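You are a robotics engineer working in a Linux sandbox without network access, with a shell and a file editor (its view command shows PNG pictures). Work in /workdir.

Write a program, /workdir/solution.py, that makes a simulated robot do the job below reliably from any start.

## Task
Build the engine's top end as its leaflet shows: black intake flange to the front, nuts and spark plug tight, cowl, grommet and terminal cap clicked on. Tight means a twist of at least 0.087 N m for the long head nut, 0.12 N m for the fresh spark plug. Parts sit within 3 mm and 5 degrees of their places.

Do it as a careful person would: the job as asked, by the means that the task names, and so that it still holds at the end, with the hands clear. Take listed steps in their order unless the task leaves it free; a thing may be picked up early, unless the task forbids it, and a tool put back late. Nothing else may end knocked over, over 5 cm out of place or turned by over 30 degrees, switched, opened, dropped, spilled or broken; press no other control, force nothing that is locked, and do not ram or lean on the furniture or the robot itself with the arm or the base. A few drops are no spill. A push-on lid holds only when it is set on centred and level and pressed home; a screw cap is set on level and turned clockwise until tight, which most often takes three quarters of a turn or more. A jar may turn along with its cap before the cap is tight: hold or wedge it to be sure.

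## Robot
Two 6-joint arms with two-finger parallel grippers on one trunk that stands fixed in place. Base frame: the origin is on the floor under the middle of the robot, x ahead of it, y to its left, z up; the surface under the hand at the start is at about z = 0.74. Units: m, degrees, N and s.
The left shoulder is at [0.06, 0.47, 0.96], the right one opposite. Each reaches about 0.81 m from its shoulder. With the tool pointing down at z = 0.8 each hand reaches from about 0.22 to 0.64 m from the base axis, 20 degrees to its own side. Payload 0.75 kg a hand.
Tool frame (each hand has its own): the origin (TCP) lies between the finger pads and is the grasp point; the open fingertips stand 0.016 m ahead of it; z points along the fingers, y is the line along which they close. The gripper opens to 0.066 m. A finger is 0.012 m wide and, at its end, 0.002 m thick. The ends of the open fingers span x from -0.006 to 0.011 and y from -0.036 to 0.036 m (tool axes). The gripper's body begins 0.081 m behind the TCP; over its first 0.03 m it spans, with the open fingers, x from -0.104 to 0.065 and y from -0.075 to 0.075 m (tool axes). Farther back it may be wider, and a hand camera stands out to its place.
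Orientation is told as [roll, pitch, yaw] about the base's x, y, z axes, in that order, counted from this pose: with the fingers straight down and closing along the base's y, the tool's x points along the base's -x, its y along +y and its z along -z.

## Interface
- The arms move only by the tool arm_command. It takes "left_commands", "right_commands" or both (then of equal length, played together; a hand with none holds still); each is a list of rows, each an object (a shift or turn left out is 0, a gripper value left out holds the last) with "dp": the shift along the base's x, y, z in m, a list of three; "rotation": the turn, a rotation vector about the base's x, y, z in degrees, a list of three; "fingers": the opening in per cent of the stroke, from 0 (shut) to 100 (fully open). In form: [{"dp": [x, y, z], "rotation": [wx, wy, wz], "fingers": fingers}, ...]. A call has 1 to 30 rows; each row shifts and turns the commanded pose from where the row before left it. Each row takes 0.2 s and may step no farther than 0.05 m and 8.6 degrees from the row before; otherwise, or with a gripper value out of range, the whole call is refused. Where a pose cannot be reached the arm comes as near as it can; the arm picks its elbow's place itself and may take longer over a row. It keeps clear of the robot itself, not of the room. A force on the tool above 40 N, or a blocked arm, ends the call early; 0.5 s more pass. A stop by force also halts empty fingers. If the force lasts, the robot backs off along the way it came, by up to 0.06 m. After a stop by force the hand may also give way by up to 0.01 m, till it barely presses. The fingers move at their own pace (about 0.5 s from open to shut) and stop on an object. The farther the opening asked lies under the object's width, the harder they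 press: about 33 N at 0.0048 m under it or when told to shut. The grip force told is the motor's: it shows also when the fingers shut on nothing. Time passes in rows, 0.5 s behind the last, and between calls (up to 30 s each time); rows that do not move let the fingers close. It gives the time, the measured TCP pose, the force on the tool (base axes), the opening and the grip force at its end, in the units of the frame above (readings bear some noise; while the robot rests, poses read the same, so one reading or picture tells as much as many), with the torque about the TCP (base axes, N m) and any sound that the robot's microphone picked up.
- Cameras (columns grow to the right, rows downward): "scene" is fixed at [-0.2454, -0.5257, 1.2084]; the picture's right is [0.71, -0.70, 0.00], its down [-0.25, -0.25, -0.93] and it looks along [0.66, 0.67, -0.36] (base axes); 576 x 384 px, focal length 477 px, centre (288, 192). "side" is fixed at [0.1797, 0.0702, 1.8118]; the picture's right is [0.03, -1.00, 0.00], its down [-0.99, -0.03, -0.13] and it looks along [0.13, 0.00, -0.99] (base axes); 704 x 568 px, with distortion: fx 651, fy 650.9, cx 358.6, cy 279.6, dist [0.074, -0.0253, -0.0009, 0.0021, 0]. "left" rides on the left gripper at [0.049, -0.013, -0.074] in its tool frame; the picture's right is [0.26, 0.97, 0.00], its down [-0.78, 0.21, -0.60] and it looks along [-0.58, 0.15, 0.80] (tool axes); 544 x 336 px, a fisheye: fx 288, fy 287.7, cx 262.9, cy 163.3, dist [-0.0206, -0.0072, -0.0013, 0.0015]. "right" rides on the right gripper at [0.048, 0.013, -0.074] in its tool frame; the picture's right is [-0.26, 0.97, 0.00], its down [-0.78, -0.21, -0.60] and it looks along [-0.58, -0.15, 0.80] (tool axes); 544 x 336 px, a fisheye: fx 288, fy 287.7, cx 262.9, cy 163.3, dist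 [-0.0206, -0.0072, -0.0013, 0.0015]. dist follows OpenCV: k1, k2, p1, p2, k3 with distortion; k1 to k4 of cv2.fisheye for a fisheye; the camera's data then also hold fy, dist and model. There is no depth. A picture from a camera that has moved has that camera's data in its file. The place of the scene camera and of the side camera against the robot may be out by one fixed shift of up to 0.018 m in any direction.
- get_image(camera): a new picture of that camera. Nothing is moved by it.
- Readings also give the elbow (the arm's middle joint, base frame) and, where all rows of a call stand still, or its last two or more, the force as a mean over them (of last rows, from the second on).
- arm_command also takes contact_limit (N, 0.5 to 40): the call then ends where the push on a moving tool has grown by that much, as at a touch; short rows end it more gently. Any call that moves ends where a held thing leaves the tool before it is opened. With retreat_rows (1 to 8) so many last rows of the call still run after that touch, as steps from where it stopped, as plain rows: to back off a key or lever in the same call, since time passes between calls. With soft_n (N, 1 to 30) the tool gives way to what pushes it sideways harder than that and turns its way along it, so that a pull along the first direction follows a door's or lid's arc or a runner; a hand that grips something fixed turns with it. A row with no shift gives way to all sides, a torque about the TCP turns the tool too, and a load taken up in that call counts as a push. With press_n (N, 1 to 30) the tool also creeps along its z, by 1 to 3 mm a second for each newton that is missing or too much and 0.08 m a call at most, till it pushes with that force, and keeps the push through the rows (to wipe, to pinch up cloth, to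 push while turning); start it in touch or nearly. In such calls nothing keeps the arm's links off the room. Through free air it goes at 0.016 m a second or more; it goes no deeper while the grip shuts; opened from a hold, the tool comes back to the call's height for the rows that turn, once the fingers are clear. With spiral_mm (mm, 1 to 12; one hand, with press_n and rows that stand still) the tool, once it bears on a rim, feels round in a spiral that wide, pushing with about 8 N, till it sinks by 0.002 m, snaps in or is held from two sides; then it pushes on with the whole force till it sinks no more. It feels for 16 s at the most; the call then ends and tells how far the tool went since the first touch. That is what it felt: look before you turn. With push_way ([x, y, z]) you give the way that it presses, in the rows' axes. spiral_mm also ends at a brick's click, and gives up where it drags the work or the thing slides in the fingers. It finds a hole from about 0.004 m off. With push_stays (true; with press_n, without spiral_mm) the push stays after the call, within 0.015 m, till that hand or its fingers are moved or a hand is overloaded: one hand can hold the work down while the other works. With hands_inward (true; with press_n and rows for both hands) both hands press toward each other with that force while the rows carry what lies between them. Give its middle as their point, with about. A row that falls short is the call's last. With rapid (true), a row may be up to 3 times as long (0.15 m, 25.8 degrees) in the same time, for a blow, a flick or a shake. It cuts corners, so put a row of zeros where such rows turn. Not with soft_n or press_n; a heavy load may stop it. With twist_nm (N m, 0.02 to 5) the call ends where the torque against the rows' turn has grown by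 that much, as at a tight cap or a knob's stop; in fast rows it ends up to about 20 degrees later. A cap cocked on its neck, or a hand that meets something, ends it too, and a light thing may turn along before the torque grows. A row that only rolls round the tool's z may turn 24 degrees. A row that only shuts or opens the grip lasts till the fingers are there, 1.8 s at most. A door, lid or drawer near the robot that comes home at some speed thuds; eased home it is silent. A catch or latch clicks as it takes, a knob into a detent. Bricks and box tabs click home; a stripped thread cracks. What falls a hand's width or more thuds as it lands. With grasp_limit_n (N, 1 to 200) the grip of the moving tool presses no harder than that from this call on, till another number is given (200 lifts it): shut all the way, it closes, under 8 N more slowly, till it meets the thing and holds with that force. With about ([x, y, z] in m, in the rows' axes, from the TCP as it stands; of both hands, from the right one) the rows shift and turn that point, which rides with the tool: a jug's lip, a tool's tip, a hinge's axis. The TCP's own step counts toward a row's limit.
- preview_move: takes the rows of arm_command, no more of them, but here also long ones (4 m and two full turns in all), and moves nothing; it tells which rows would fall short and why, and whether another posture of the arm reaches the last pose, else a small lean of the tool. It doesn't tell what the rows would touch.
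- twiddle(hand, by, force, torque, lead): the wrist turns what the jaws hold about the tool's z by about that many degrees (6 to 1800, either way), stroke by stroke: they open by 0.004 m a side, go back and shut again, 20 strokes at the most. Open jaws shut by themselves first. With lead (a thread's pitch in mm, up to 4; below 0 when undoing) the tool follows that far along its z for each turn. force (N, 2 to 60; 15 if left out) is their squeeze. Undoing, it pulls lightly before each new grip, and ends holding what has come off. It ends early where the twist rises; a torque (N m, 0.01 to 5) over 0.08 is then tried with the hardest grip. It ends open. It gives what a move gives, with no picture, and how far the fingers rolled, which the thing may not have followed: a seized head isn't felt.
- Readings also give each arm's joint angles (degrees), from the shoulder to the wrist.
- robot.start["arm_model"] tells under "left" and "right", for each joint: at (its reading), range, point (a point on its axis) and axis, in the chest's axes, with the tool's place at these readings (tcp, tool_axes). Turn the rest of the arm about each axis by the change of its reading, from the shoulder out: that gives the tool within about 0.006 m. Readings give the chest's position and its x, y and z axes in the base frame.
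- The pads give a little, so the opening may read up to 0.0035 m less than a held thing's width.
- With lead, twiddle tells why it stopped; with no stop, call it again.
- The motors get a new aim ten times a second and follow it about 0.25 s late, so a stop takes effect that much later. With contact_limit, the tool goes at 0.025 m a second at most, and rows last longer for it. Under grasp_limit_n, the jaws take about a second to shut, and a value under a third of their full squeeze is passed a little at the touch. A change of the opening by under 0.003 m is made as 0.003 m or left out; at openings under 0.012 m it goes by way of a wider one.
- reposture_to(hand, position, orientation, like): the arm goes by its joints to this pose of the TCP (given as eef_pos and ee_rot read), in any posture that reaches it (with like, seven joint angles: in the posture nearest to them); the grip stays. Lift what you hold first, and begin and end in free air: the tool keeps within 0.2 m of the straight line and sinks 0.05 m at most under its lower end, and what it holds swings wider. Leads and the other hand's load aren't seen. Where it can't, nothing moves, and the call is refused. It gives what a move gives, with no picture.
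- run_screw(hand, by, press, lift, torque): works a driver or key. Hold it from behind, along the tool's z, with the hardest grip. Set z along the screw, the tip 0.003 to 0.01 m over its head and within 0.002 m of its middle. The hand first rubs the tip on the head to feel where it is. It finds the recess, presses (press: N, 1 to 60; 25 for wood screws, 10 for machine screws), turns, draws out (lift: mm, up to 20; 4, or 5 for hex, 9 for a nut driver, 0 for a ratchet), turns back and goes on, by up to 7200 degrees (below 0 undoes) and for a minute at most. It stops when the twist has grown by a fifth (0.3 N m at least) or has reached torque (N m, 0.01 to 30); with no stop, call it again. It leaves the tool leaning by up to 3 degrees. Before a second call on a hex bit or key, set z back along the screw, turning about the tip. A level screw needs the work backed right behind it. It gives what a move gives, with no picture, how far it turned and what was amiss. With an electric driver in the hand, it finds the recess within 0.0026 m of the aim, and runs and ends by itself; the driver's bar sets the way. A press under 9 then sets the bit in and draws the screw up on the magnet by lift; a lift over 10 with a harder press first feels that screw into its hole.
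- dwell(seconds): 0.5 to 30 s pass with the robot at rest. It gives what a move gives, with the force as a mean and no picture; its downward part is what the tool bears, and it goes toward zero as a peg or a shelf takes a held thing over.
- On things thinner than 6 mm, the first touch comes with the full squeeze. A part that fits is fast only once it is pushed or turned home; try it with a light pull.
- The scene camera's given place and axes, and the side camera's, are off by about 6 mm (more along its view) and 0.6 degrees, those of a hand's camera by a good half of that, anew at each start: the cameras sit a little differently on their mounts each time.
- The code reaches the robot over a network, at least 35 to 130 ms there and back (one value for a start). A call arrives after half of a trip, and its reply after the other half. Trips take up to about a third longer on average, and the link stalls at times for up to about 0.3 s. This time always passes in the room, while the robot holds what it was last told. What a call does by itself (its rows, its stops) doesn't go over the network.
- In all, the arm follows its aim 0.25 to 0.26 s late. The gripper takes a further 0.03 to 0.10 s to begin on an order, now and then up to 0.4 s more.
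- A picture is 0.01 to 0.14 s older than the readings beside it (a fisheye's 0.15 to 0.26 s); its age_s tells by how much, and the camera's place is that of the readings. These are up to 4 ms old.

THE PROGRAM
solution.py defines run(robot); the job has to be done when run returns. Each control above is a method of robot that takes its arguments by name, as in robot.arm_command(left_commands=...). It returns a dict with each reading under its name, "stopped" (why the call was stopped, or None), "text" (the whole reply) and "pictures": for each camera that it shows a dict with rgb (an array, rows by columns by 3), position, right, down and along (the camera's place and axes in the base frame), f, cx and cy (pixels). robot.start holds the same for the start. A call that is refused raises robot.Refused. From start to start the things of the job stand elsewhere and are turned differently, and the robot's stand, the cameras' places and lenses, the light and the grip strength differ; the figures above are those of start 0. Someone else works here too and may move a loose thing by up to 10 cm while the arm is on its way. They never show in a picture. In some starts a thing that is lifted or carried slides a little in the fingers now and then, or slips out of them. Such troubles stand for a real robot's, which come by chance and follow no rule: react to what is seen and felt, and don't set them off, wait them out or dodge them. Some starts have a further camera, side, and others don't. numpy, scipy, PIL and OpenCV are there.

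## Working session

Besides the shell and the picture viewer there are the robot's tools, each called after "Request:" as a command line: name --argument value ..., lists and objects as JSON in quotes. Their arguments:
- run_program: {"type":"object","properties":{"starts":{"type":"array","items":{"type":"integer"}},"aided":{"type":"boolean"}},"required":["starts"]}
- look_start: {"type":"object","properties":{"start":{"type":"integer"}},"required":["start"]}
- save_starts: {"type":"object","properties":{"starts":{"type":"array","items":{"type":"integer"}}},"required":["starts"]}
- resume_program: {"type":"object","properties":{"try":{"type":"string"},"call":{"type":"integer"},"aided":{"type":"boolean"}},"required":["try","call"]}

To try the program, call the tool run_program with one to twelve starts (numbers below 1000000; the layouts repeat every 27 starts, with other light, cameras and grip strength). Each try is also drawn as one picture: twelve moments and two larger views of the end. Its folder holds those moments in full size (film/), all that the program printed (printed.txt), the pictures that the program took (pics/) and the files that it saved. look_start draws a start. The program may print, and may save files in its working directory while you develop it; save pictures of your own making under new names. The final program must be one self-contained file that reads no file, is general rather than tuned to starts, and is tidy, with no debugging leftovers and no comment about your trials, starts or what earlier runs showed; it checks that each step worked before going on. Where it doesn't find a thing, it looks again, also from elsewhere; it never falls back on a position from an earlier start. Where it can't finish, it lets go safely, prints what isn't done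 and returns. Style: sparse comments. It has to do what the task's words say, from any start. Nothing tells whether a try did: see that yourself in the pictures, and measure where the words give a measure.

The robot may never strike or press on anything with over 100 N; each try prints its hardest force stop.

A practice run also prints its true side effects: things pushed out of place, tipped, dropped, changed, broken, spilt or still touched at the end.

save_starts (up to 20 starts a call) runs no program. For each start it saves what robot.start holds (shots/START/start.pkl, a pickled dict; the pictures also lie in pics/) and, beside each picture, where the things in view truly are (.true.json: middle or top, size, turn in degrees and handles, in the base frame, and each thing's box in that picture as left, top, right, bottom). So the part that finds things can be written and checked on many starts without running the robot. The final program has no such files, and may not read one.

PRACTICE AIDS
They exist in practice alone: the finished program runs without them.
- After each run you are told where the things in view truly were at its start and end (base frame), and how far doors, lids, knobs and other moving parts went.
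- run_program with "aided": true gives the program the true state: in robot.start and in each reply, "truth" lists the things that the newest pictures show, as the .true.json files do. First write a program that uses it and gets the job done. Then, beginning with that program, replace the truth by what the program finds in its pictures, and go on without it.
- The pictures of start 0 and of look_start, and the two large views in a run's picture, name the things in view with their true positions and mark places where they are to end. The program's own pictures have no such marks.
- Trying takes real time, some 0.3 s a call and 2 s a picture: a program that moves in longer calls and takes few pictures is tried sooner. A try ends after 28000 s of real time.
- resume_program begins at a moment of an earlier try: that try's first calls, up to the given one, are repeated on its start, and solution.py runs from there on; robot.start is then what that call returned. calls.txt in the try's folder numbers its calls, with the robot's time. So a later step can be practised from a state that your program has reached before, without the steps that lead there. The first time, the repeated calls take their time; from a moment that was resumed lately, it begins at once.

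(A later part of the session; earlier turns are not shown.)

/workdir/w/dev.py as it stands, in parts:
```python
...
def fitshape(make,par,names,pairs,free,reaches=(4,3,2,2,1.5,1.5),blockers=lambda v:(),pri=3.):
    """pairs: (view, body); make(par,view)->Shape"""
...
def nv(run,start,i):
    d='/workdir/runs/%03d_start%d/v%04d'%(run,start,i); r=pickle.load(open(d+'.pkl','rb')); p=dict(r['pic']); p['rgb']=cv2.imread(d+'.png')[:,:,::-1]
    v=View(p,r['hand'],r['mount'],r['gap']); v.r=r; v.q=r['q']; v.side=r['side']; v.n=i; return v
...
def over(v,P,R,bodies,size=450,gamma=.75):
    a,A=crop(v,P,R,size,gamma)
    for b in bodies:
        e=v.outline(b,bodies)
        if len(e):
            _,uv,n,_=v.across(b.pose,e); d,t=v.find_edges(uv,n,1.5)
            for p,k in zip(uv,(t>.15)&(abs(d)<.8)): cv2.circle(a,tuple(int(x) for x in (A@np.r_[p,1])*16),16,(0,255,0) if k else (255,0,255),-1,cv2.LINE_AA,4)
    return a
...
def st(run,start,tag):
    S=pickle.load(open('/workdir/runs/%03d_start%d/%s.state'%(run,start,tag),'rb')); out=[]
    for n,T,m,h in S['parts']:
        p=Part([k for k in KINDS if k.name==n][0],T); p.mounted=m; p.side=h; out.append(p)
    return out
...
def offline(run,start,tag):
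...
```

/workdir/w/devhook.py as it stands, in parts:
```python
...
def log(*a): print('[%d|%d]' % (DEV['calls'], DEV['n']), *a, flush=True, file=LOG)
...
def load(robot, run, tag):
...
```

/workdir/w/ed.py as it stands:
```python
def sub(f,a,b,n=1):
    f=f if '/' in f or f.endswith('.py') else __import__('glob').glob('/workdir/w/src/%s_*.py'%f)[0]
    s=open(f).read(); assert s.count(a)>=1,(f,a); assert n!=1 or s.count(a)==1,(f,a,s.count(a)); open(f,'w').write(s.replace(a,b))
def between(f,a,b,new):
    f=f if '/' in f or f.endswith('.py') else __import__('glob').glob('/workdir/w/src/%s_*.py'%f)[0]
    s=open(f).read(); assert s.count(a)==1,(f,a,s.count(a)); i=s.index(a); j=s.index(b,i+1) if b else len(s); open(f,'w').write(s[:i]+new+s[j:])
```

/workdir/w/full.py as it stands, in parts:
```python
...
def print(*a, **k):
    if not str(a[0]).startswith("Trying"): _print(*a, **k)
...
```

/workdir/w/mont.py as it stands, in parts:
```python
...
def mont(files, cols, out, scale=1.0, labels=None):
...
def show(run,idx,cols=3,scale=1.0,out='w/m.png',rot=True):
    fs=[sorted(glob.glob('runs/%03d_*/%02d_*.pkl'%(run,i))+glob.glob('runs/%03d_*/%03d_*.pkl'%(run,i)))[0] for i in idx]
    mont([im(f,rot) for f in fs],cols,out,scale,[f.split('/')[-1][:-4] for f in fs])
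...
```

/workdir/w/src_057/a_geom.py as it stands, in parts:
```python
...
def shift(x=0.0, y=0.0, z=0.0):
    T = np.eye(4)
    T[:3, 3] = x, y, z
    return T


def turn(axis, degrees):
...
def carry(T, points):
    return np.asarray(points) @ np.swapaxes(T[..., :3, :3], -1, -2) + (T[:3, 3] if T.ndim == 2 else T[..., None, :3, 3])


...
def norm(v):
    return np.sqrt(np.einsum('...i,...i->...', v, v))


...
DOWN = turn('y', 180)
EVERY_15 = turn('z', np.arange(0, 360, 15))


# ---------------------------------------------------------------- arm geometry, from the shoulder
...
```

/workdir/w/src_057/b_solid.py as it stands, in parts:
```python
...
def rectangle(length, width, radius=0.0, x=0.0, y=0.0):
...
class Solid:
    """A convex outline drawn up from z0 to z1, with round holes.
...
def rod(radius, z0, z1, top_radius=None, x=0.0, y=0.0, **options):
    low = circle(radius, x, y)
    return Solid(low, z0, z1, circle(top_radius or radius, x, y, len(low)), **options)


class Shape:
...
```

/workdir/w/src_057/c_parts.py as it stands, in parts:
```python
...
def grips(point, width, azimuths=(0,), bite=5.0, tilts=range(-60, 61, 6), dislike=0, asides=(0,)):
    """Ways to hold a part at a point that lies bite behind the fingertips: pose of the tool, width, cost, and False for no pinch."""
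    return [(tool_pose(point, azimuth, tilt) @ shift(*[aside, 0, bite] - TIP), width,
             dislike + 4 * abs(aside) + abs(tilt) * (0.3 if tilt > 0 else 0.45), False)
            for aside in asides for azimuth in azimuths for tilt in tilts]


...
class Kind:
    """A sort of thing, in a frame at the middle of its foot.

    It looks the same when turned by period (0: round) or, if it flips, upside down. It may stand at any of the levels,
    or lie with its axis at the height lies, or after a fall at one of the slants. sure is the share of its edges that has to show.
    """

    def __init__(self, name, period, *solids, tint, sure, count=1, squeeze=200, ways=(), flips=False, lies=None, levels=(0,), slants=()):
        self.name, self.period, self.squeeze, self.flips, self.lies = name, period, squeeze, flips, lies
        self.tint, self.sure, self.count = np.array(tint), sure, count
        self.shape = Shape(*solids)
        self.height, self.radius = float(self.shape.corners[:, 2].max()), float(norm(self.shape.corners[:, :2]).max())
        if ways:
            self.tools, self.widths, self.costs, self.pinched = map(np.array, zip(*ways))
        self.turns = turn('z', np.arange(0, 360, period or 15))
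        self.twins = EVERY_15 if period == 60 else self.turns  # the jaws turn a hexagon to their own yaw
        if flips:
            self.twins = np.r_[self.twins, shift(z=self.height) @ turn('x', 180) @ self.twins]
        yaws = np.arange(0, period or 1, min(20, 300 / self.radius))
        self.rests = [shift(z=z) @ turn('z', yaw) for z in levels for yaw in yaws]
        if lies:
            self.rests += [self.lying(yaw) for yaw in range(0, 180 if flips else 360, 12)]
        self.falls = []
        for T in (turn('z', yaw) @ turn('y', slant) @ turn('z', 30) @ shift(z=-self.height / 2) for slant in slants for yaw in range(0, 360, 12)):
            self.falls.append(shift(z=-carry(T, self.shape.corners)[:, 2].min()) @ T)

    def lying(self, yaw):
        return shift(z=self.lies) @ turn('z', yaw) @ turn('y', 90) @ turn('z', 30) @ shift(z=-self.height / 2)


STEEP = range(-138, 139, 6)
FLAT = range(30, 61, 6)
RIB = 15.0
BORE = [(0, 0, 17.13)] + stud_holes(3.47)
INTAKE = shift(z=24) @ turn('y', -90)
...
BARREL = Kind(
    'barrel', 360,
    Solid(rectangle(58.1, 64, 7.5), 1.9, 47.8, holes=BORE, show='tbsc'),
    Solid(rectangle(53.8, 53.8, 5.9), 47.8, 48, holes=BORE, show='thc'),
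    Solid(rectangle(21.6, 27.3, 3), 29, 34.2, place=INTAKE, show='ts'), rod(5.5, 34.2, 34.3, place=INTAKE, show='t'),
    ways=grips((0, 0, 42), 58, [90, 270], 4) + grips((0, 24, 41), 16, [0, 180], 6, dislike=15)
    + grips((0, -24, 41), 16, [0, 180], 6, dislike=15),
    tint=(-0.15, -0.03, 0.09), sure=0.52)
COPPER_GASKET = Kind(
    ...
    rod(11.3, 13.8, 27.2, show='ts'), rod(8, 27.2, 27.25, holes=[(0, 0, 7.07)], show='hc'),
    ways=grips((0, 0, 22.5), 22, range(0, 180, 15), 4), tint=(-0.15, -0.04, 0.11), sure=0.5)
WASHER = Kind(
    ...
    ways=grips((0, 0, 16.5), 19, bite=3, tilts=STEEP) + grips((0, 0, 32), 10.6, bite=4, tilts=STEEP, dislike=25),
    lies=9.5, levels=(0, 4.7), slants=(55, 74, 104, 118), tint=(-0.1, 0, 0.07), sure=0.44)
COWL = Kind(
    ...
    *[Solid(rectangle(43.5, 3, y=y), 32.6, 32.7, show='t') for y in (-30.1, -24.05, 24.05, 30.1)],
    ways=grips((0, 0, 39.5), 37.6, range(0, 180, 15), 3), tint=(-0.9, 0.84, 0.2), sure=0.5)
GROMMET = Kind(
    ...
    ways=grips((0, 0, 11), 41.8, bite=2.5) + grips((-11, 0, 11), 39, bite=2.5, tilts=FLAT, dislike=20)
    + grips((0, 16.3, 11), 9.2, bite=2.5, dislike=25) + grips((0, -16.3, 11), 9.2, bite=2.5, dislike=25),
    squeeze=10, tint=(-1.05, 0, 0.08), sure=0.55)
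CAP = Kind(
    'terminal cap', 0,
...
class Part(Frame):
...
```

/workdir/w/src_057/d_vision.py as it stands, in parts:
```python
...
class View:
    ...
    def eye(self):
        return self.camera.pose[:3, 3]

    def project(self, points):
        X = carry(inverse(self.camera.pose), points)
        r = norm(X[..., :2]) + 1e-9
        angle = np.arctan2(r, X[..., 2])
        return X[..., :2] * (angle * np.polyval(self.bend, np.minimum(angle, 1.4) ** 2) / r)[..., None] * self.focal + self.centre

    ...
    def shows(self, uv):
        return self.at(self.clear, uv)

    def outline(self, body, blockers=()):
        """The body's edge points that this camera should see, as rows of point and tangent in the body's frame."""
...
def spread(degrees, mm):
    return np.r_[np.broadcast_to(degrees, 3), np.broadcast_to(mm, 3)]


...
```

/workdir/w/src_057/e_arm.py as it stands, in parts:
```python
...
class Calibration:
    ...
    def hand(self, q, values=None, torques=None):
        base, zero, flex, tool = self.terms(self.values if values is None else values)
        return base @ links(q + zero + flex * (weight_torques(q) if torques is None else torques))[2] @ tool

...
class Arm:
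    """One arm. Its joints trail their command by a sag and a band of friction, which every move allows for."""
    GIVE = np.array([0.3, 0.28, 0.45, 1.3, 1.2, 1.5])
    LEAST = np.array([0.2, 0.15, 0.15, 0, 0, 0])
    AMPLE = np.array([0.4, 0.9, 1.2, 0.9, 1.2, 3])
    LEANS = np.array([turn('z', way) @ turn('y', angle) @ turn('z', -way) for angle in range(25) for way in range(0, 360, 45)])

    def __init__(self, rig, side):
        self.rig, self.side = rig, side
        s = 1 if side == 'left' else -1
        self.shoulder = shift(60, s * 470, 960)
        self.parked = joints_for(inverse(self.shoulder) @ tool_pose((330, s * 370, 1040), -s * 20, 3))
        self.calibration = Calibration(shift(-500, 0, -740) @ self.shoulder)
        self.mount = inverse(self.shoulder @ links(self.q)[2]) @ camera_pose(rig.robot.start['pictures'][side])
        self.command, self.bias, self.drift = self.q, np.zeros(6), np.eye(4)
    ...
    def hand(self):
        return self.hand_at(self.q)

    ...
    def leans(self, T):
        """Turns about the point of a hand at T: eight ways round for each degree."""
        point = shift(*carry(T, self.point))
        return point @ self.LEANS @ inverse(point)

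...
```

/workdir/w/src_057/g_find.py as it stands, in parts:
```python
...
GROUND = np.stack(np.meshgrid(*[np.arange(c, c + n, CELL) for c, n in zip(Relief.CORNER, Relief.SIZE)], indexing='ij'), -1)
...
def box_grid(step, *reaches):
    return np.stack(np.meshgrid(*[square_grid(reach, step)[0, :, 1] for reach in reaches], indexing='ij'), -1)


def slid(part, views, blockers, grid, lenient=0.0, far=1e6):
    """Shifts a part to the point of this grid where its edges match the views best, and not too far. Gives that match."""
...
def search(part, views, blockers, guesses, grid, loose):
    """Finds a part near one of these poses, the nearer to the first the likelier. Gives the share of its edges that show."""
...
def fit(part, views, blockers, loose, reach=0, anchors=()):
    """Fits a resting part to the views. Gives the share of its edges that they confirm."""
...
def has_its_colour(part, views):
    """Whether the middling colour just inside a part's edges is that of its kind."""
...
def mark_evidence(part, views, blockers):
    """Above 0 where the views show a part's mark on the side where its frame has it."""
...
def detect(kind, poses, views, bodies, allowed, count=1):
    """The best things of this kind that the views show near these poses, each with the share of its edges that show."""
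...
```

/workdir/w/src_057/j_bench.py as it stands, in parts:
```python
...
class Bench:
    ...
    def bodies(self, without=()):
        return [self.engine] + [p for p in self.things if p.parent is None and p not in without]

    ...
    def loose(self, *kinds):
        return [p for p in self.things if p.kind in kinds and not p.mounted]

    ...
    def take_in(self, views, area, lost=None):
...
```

```bash
cd /workdir/w; cat src/d_vision.py; grep -h "\] plan" ../runs/05[67]_start*/log.txt | awk '{for(i=1;i<=NF;i++){if($i=="cost")c=$(i+1); if($i=="pick")p=$(i+1)}; print c,p,$3}' | sort -n | tail -12 | tr '\n' ';'
```

```text
# ---------------------------------------------------------------- pictures

def sample(image, uv):
    uv = uv.astype(np.float32)
    return cv2.remap(image, uv[..., 0], uv[..., 1], cv2.INTER_CUBIC, borderMode=cv2.BORDER_REPLICATE)


class View:
    """A hand camera's picture, with the frames of the hand and the camera when it was taken."""
    BINS, PAD = 8, 70

    def __init__(self, picture, hand, mount, gap):
        self.rgb = np.ascontiguousarray(picture['rgb'])
        self.focal = np.array([picture['f'], picture.get('fy', picture['f'])])
        self.centre = np.array([picture['cx'], picture['cy']])
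        self.bend = np.r_[np.asarray(picture['dist'])[3::-1], 1.0]
        self.size = np.array(self.rgb.shape[1::-1])
        self.hand, self.gap = Frame(hand), gap
        self.camera = Frame(mount, parent=self.hand)
        self.tone = cv2.GaussianBlur(np.sqrt(self.rgb.astype(np.float32) + 8) * 16, (0, 0), 0.6)
        self.clear = self.clear_of_fingers()

    @property
    def eye(self):
        return self.camera.pose[:3, 3]

    def project(self, points):
        X = carry(inverse(self.camera.pose), points)
        r = norm(X[..., :2]) + 1e-9
        angle = np.arctan2(r, X[..., 2])
        return X[..., :2] * (angle * np.polyval(self.bend, np.minimum(angle, 1.4) ** 2) / r)[..., None] * self.focal + self.centre

    def ray(self, uv):
        x = (np.asarray(uv, float) - self.centre) / self.focal
        angle = r = norm(x)[..., None] + 1e-9
        for _ in range(5):
            angle = r / np.polyval(self.bend, angle ** 2)
        return np.concatenate([x / r * np.sin(angle), np.cos(angle)], -1) @ self.camera.pose[:3, :3].T

    def on_level(self, uv, z):
        way = self.ray(uv)
        return self.eye + way * (z - self.eye[2]) / np.minimum(way[..., 2:], -1e-3)

    @cached_property
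    def tints(self):
        """Brightness, redness and blueness of each pixel as logarithms, counted from those of the table."""
        rgb = np.log(cv2.GaussianBlur(self.rgb.astype(np.float32), (0, 0), 0.8) + 6)
        v, u = np.nonzero(self.clear[::6, ::6])
        x, y, _ = self.on_level(6 * np.c_[u, v], 0).T
        table = (np.abs(x + 30) < 180) & (np.abs(y - 30) < 330)
        r, g, b = np.moveaxis(rgb - np.median(rgb[6 * v, 6 * u][table | (table.sum() < 80)], 0), -1, 0)
        return np.stack([g, r - g, b - g], -1)

    @cached_property
    def bare(self):
        """Where the picture shows the bare table: wide, smooth patches of its colour."""
        tone = cv2.GaussianBlur(self.tone, (0, 0), 0.9)
        slope = norm(np.concatenate([cv2.Sobel(tone, -1, 1, 0), cv2.Sobel(tone, -1, 0, 1)], -1)) / 8
        light, red, blue = np.moveaxis(self.tints, -1, 0)
        smooth = self.clear & (slope < max(2.2, 3 * np.median(slope[self.clear])))
        smooth &= (np.abs(red) < 0.2) & (np.abs(blue) < 0.25) & (light > -0.9)
        smooth = cv2.morphologyEx(smooth.astype(np.uint8), cv2.MORPH_OPEN, np.ones((5, 5), np.uint8))
        labels = cv2.connectedComponents(smooth, connectivity=4)[1]
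        area = np.bincount(labels.ravel())
        table = (area > 1500) & (np.abs(np.bincount(labels.ravel(), (blue - red).ravel())) < 0.12 * area)
        return cv2.dilate(table[labels] * smooth, np.ones((3, 3), np.uint8)) > 0

    def clear_of_fingers(self):
        mask = np.zeros(self.size[::-1], np.uint8)
        for solid in finger_solids(self.gap):
            a, b = solid.corners[:, None], solid.corners[None]
            points = np.concatenate([(a + t * (b - a)).reshape(-1, 3) for t in (0, 0.25, 0.5)])
            uv = self.project(carry(self.hand.pose, points))
            cv2.fillConvexPoly(mask, cv2.convexHull(np.round(uv).astype(np.int32)), 1)
        mask = cv2.dilate(mask, np.ones((5, 5), np.uint8))
        v, u = np.indices(mask.shape)
        mask[norm((np.stack([u, v], -1) - self.centre) / self.focal) > LENS_RIM] = 1
        mask[:3] = mask[-3:] = mask[:, :3] = mask[:, -3:] = 1
        return mask == 0

    def at(self, image, uv):
        i = np.clip(np.round(uv).astype(int), 0, self.size - 1)
        return image[i[..., 1], i[..., 0]]

    def shows(self, uv):
        return self.at(self.clear, uv)

    def outline(self, body, blockers=()):
        """The body's edge points that this camera should see, as rows of point and tangent in the body's frame."""
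        T = body.pose
        edges = body.shape.edges[body.shape.facing(carry(inverse(T), self.eye))]
        edges = edges[self.shows(self.project(carry(T, edges[:, :3])))]
        for other in [body] + [b for b in blockers if b is not body]:
            back = inverse(other.pose)
            edges = edges[~other.shape.hides(carry(back @ T, edges[:, :3]), carry(back, self.eye))]
        return edges[:, :6]

    def across(self, T, edges):
        """World points, their pixels, the edges' normals in the picture and the pixel shift along these per mm."""
        P, tangent = carry(T, edges[:, :3]), edges[:, 3:6] @ T[:3, :3].T
        side = unit(np.cross(P - self.eye, tangent))
        uv, ahead, aside = self.project(np.stack([P, P + 0.1 * tangent, P + 0.1 * side]))
        normal = unit(ahead - uv)[:, ::-1] * [1, -1]
        return P, uv, normal, side * ((aside - uv) * normal).sum(1)[:, None] / 0.1

    def find_edges(self, uv, normal, reach):
        """Distance along each normal to the likeliest edge, and how much that edge counts."""
        steps = np.arange(-reach - 1, reach + 1.01, 0.5)
        line = uv[:, None] + steps[:, None] * normal[:, None]
        tangent = (normal[:, ::-1] * [1, -1])[:, None]
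        a, b, c = (sample(self.tone, line + k * tangent) for k in (-1, 0, 1))
        mean = (a + b + c) / 3
        G = norm(mean[:, 2:] - mean[:, :-2])
        straight = G[:, 1:-1] > 0.9 * norm(c - a)[:, 2:-2]
        peak = (G[:, 1:-1] >= G[:, 2:]) & (G[:, 1:-1] >= G[:, :-2]) & straight
        merit = peak * np.sqrt(G[:, 1:-1]) * np.exp(-0.5 * (steps[2:-2] / (0.8 * reach)) ** 2)
        rows, i = np.arange(len(uv)), merit.argmax(1) + 1
        before, top, after = G[rows, i - 1], G[rows, i], G[rows, i + 1]
        distance = steps[i + 1] + np.clip(0.25 * (before - after) / (before - 2 * top + after - 1e-9), -0.5, 0.5)
        return distance, (merit.max(1) > 0) * np.clip((top - 3) / 10, 0, 1)

    @cached_property
    def maps(self):
        """For each edge direction, how near every pixel is to such an edge, in per cent."""
        gx, gy = cv2.Sobel(self.tone, -1, 1, 0) / 8, cv2.Sobel(self.tone, -1, 0, 1) / 8
        xx, yy, xy = (gx * gx).sum(2), (gy * gy).sum(2), (gx * gy).sum(2)
        strength, angle = np.sqrt(xx + yy), 0.5 * np.arctan2(2 * xy, xx - yy)
        v, u = np.indices(strength.shape)
        here, step = np.stack([u, v], -1), np.stack([np.cos(angle), np.sin(angle)], -1)
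        ridge = (strength >= sample(strength, here + step)) & (strength >= sample(strength, here - step))
        edge = ridge * np.clip((strength - 2.5) / 7, 0, 1) * self.clear
        maps = []
        for k in range(self.BINS):
            match = edge * np.clip(3 * np.cos(2 * angle - 2 * np.pi * k / self.BINS) - 1.6, 0, 1)
            near = cv2.GaussianBlur(cv2.dilate(match.astype(np.float32), np.ones((2, 2), np.uint8), anchor=(0, 0)), (0, 0), 0.9)
            maps.append(np.pad(100 * np.where(self.clear, near, 0.15), self.PAD, constant_values=15))
        return np.array(maps).astype(np.uint8)

    def matches(self, T, edges, shifts):
        """How well an outline matches the picture at each of these shifts, in pixels."""
        _, uv, normal, _ = self.across(T, edges[::len(edges) // 160 + 1])
        k = np.round(np.arctan2(normal[:, 1], normal[:, 0]) / np.pi * self.BINS).astype(int) % self.BINS
        u, v = (np.clip(np.floor(uv).astype(int), 0, self.size - 1) + self.PAD).T
        du, dv = np.moveaxis(np.clip(np.round(shifts).astype(int), -self.PAD, self.PAD), -1, 0)
        _, rows, columns = self.maps.shape
        return self.maps.ravel()[((k * rows + v) * columns + u) + (dv * columns + du)[..., None]].mean(-1) / 100


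def square_grid(reach, step=1.0):
    steps = step * np.arange(-int(reach / step), int(reach / step) + 1)
    return np.stack(np.meshgrid(steps, steps, indexing='ij'), -1)


def refine(pairs, free, blockers=(), reaches=(4, 3, 2, 1.5, 1.5)):
    """Moves the free frames till, for each pair of a view and a body, the body's edges lie on the picture's.

    free maps a frame to (expected pose, spread of its six nudges). Gives the share of each body's edge
    points that each view confirms, with their number, and the information that the pictures hold.
    """
    frames = list(free)
    bodies = list(dict.fromkeys([body for _, body in pairs] + list(blockers)))
    support = {}
    for step, reach in enumerate(reaches):
        if step % 2 == 0:
            outlines = {(view, body): view.outline(body, bodies) for view, body in pairs}
        H, g = np.zeros((6 * len(frames),) * 2), np.zeros(6 * len(frames))
        for (view, body), edges in outlines.items():
            support[view, body] = 0.0, len(edges)
            if len(edges) < 4:
                continue
            P, uv, normal, slope = view.across(body.pose, edges)
            distance, trust = view.find_edges(uv, normal, reach)
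            J = np.zeros((len(P), len(g)))
            for i, frame in enumerate(frames):
                sign = (frame in body.chain()) - (frame in view.camera.chain())
                if sign:
                    axes = frame.parent.pose[:3, :3] if frame.parent else np.eye(3)
                    J[:, 6 * i:6 * i + 6] = sign * np.c_[np.radians(np.cross(P - frame.pose[:3, 3], slope)) @ axes, slope @ axes]
            weight = trust / (1 + (distance / (0.3 * reach)) ** 2) / (0.4 * reach) ** 2
            H += J.T @ (J * weight[:, None])
            g += J.T @ (weight * distance)
            support[view, body] = np.mean((trust > 0.15) & (np.abs(distance) < 0.8)), len(edges)
        if frames:
            prior = np.concatenate([np.asarray(free[f][1], float) ** -2 for f in frames])
            drift = np.concatenate([offset(f.local, free[f][0]) for f in frames])
            d = np.linalg.solve(H + np.diag(prior), g - prior * drift)
            for i, frame in enumerate(frames):
                frame.local = nudged(frame.local, d[6 * i:6 * i + 6])
    return support, H


def spread(degrees, mm):
    return np.r_[np.broadcast_to(degrees, 3), np.broadcast_to(mm, 3)]


def share(support):
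    shares, counts = np.reshape(list(support.values()), (-1, 2)).T
    return shares @ counts / max(counts.sum(), 40)
192 167 spark;195 156 grommet;201 177 spark;202 151 spark;203 179 spark;208 157 spark;214 1 base;214 1 base;231 169 nut;232 89 spark;266 174 nut;267 37 nut;
```

```bash
cd /workdir/w; cat > e5.py <<'E'
from ed import *
sub('a',"EVERY_15 = turn('z', np.arange(0, 360, 15))\n","""EVERY_15 = turn('z', np.arange(0, 360, 15))
LEANS = np.array([turn('z', way) @ turn('y', angle) @ turn('z', -way) for angle in range(25) for way in range(0, 360, 45)])
""")
sub('e',"    LEANS = np.array([turn('z', way) @ turn('y', angle) @ turn('z', -way) for angle in range(25) for way in range(0, 360, 45)])\n","")
sub('e',"point @ self.LEANS @","point @ LEANS @")
sub('c',"""    or lie with its axis at the height lies, or after a fall at one of the slants. sure is the share of its edges that has to show.
""","""    or lie with its axis at the height lies, or in one of its falls: pairs of a slant and a spin about its axis.
    sure is the share of its edges that has to show.
""")
sub('c',"levels=(0,), slants=()):","levels=(0,), falls=()):")
between('c',"        self.falls = []\n","    def lying(","""        self.falls = [self.slanted(yaw, *fall) for fall in falls
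                      for yaw in (yaws if fall[0] == 180 else np.arange(0, 360, min(12, 400 / self.radius)))]

    def slanted(self, yaw, slant, spin):
        T = turn('z', yaw) @ turn('y', slant) @ turn('z', spin) @ shift(z=-self.height / 2)
        return shift(z=-carry(T, self.shape.corners)[:, 2].min()) @ T

""")
sub('c',"slants=(55, 74, 104, 118)","falls=[(slant, 30) for slant in (55, 74, 104, 118)]")
sub('c',"FLAT = range(30, 61, 6)\n","FLAT = range(30, 61, 6)\nOVER = (-132, -126, -120, 120, 126, 132)\n")
sub('c',"""    + grips((0, -24, 41), 16, [0, 180], 6, dislike=15),
    tint=""","""    + grips((0, -24, 41), 16, [0, 180], 6, dislike=15) + grips((0, 0, 30), 64, [0, 180], 0, dislike=70),
    falls=[(90, spin) for spin in range(0, 360, 90)], tint=""")
sub('c',"range(0, 180, 15), 4), tint=(-0.15, -0.04, 0.11)","""range(0, 180, 15), 4) + grips((0, 0, 7), 58, [90], 2, OVER),
    falls=[(90, 0), (90, 90), (180, 0)], tint=(-0.15, -0.04, 0.11)""")
sub('c',"range(0, 180, 15), 3), tint=(-0.9, 0.84, 0.2)","""range(0, 180, 15), 3) + grips((0, 0, 15), 64.8, [90], 0, OVER),
    falls=[(90, 0), (90, 90), (180, 0)], tint=(-0.9, 0.84, 0.2)""")
sub('c',"""grips((0, -16.3, 11), 9.2, bite=2.5, dislike=25),
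    squeeze=10, ""","""grips((0, -16.3, 11), 9.2, bite=2.5, dislike=25)
    + grips((0, 0, 9), 41.8, bite=2.5, tilts=OVER),
    squeeze=10, falls=[(90, 0), (180, 0)], """)
E
python e5.py; cd ..; cat > w/v2.py <<'E'
exec(open('w/dev.py').read())
b=offline(52,260,'c317')
views=[nv(52,260,i) for i in range(65,68)]
for v in views: v.arm=getattr(b.rig,v.side)
t=time.process_time()
b.take_in(views,norm(GROUND-(-3,117))<170,BARREL); print(time.process_time()-t)
p=b.loose(BARREL)[0]; print(p.pose)
allv=[nv(52,260,i) for i in range(65,124)]
allv=sorted([v for v in allv if len(v.outline(p,b.bodies()))>150],key=lambda v:norm(v.eye-p.middle))[:10]
print(fit(p,allv,b.bodies(),spread(3,3)),p.middle,[(v.n,round(norm(v.eye-p.middle))) for v in allv])
pickle.dump((p.pose,[(v.n,v.hand.local) for v in allv]),open('w/tip.pkl','wb'))
mont([over(v,p.middle,55,[p],500) for v in allv[:6]],3,'/workdir/w/m.png',1)
E
OMP_NUM_THREADS=1 python w/v2.py
```

```text
found barrel []
4.869583249Traceback (most recent call last):
  File "/workdir/w/v2.py", line 7, in <module>
    p=b.loose(BARREL)[0]; print(p.pose)
      ~~~~~~~~~~~~~~~^^^
IndexError: list index out of range
```

View /workdir/w/m.png

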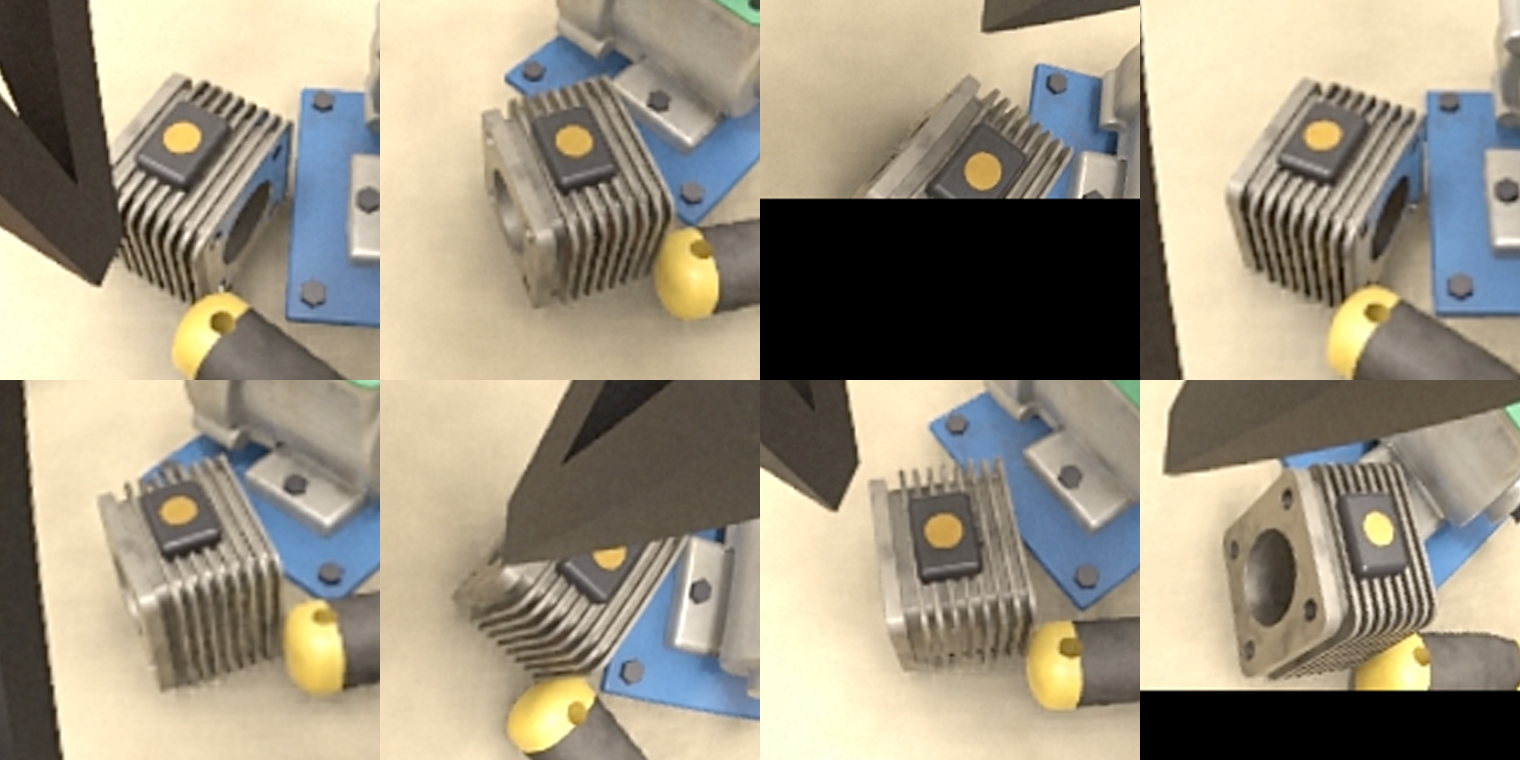

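```bash
cd /workdir; cat > w/v2.py <<'E'
exec(open('w/dev.py').read())
b=offline(52,260,'c317')
P=np.array([-9,104,29.])
allv=[nv(52,260,i) for i in range(65,124)]
allv=sorted([v for v in allv if v.shows(v.project(P+np.r_[np.eye(3),-np.eye(3)]*25)).all()],key=lambda v:norm(v.eye-P))[:10]
BARREL.sure=.1
f=detect(BARREL,[shift(-9,104)@T for T in BARREL.falls],allv,b.bodies(),lambda p:True); print(f[0][0],f[0][1].pose, has_its_colour(f[0][1],allv[:3]))
p=f[0][1]
print(fit(p,allv,b.bodies(),spread(3,3)),p.middle,[(v.n,round(norm(v.eye-p.middle))) for v in allv])
pickle.dump((p.pose,[(v.n,v.hand.local) for v in allv]),open('w/tip.pkl','wb'))
mont([over(v,p.middle,55,[p],500) for v in allv[:6]],3,'/workdir/w/m.png',1)
E
OMP_NUM_THREADS=1 python w/v2.py
```

```text
0.464808362369338 [[  0.01   0.92  -0.39   0.87]
 [  0.    -0.39  -0.92 126.9 ]
 [ -1.     0.    -0.01  28.7 ]
 [  0.     0.     0.     1.  ]] True
0.5908415105560512 [ -8.05 104.56  27.72] [(111, 221), (106, 249), (73, 253), (65, 256), (66, 267), (121, 278), (75, 285), (107, 295), (68, 307), (115, 317)]
```

View /workdir/w/m.png

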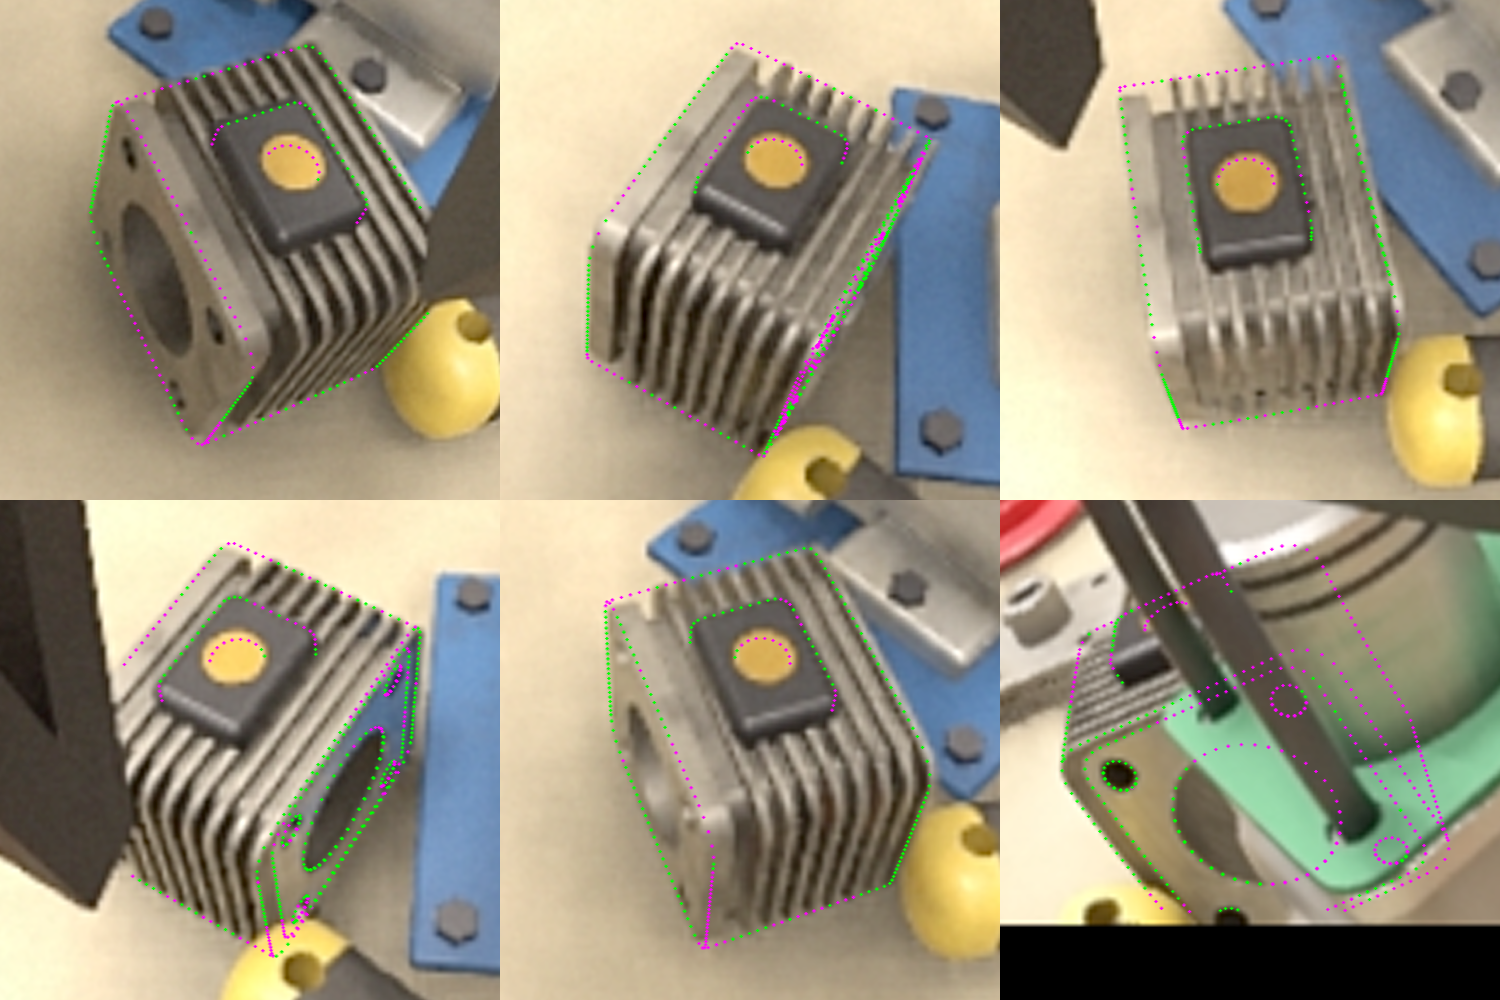

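```bash
cd /workdir; cat > w/v3.py <<'E'
exec(open('w/dev.py').read())
import re
b=offline(52,260,'c317')
T,hs=pickle.load(open('w/tip.pkl','rb'))
p=Part(BARREL,T); pairs=[]; free={p:(T,spread(3,3))}; show=[]
for n,h in hs:
    if n==121: continue
    v=nv(52,260,n); v.hand.local=h; pairs.append((v,p)); free[v.hand]=(h,spread(.12,.5))
show=[pairs[0],pairs[2],pairs[3]]
for s in (297,298,303,307,309,310,311):
    L=open('runs/057_start%d/log.txt'%s).read()
    c=re.search(r'\[(\d+)\|\d+\] === deliver 1 ',L)[1]; n=int(re.search(r'\|(\d+)\] examine barrel',L)[1])
    q=[x for x in st(57,s,'c'+c) if x.kind is BARREL][0]; vs=[nv(57,s,i) for i in (n-2,n-1)]
    m=float(re.search(r'\] mark (\S+)',L)[1])
    fit(q,vs,[],spread(3,3),reach=2)
    if mark_evidence(q,vs,[])<0: q.local=q.local@turn('z',180)
    free[q]=(q.local,spread(2,[2,2,.5]))
    for v in vs: pairs.append((v,q)); free[v.hand]=(v.hand.local,spread(.12,.5))
    if len(show)<6: show.append(pairs[-2])
def make(a,v):
    I=shift(z=a['zi'])@turn('y',-90)
    return Shape(Solid(rectangle(a['fx'],a['fy'],a['fr']),a['z0'],a['z1'],holes=BORE,show='tbshc'),
     Solid(rectangle(58.1,64,7.5),a['z2'],a['z3'],holes=BORE,show='tbsc'),
     Solid(rectangle(53.8,53.8,5.9),a['z3'],48,holes=BORE,show='thc'),
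     Solid(rectangle(a['ih'],a['iw'],3),29,a['ix'],place=I,show='tsc'),rod(a['pr'],a['ix'],a['ix']+.1,place=I,show='tc'),Solid(rectangle(46,46),a['z1'],a['z2'],holes=BORE,show=''))
par=dict(fx=56,fy=60,fr=6,z0=0,z1=6,z2=11,z3=47,zi=22.5,ih=21.6,iw=27.3,ix=34.2,pr=5.5)
fitshape(make,par,list(par),pairs,free,(3,3,2,2,1.5,1.5,1.5))
mont([over(v,p.middle,55,[p],500) for v,p in show],3,'/workdir/w/m.png',1)
E
OMP_NUM_THREADS=1 python w/v3.py
```

```text
fx=56.84(0.10) fy=60.49(0.08) fr=6.72(0.18) z0=1.15(0.06) z1=6.78(0.06) z2=12.16(0.06) z3=47.81(0.02) zi=23.06(0.06) ih=23.10(0.11) iw=27.95(0.10) ix=34.20(0.04) pr=5.98(0.07) | med 0.242 sup 0.78
```

View /workdir/w/m.png

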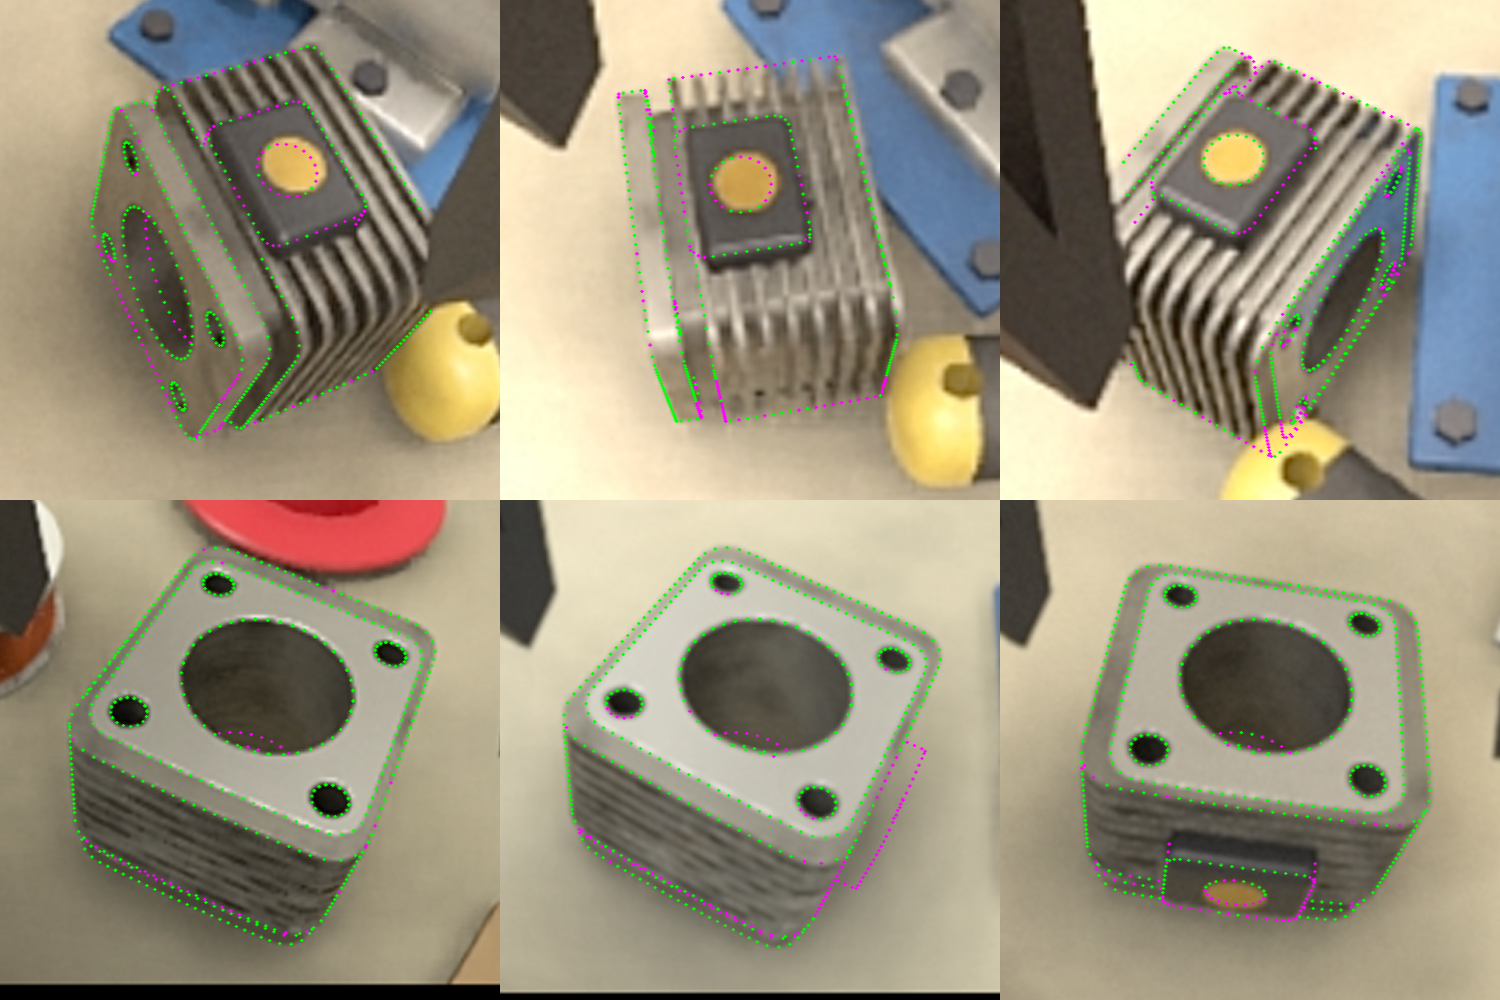

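```bash
cd /workdir; cat > w/v4.py <<'E'
exec(open('w/dev.py').read())
T,hs=pickle.load(open('w/tip.pkl','rb'))
I=shift(z=23)@turn('y',-90)
def make(f,g):
    return Shape(Solid(rectangle(56.6,60.4,6.7),1,6.8,holes=BORE,show=f),Solid(rectangle(48,48),6.8,12.2,holes=BORE[:1],show=''),
     Solid(rectangle(58.1,64,7.5),12.2,47.8,holes=BORE,show=g),
     Solid(rectangle(53.8,53.8,5.9),47.8,48,holes=BORE,show='thc'),
     Solid(rectangle(23,27.8,3),29,34.2,place=I,show='ts'),rod(6,34.2,34.3,place=I,show='t'))
V={n:nv(52,260,n) for n,h in hs if n!=121}; H={n:v.hand.local for n,v in V.items()}
import itertools
for name,sh in (('old',BARREL.shape),('full',make('tbshc','tbsc')),('few',make('bshc','tsc'))):
    out=[]
    for pair in itertools.combinations([111,106,73,65,66,75],2):
        r=[]
        for R in (np.eye(4),shift(z=48)@turn('x',180)):
            p=Part(BARREL,T@R); p.shape=sh
            for n in pair: V[n].hand.local=H[n]
            vs=[V[n] for n in pair]; slid(p,vs,[],box_grid(1,5,5,0),.5); r.append(fit(p,vs,[],spread([1.5,1.5,5],[3,3,.6])))
        out.append(r)
    out=np.array(out); print(name,out.mean(0),(out[:,0]-out[:,1]).round(2))
E
OMP_NUM_THREADS=1 python w/v4.py
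```

```text
old [0.64 0.61] [-0.    0.07  0.07  0.04  0.06  0.01  0.01 -0.03 -0.06  0.09  0.06  0.03  0.12  0.02  0.02]
full [0.73 0.59] [0.13 0.19 0.18 0.2  0.22 0.06 0.05 0.08 0.12 0.12 0.09 0.14 0.15 0.16 0.16]
few [0.73 0.58] [0.16 0.18 0.19 0.15 0.21 0.05 0.13 0.1  0.17 0.16 0.14 0.16 0.11 0.18 0.16]
```

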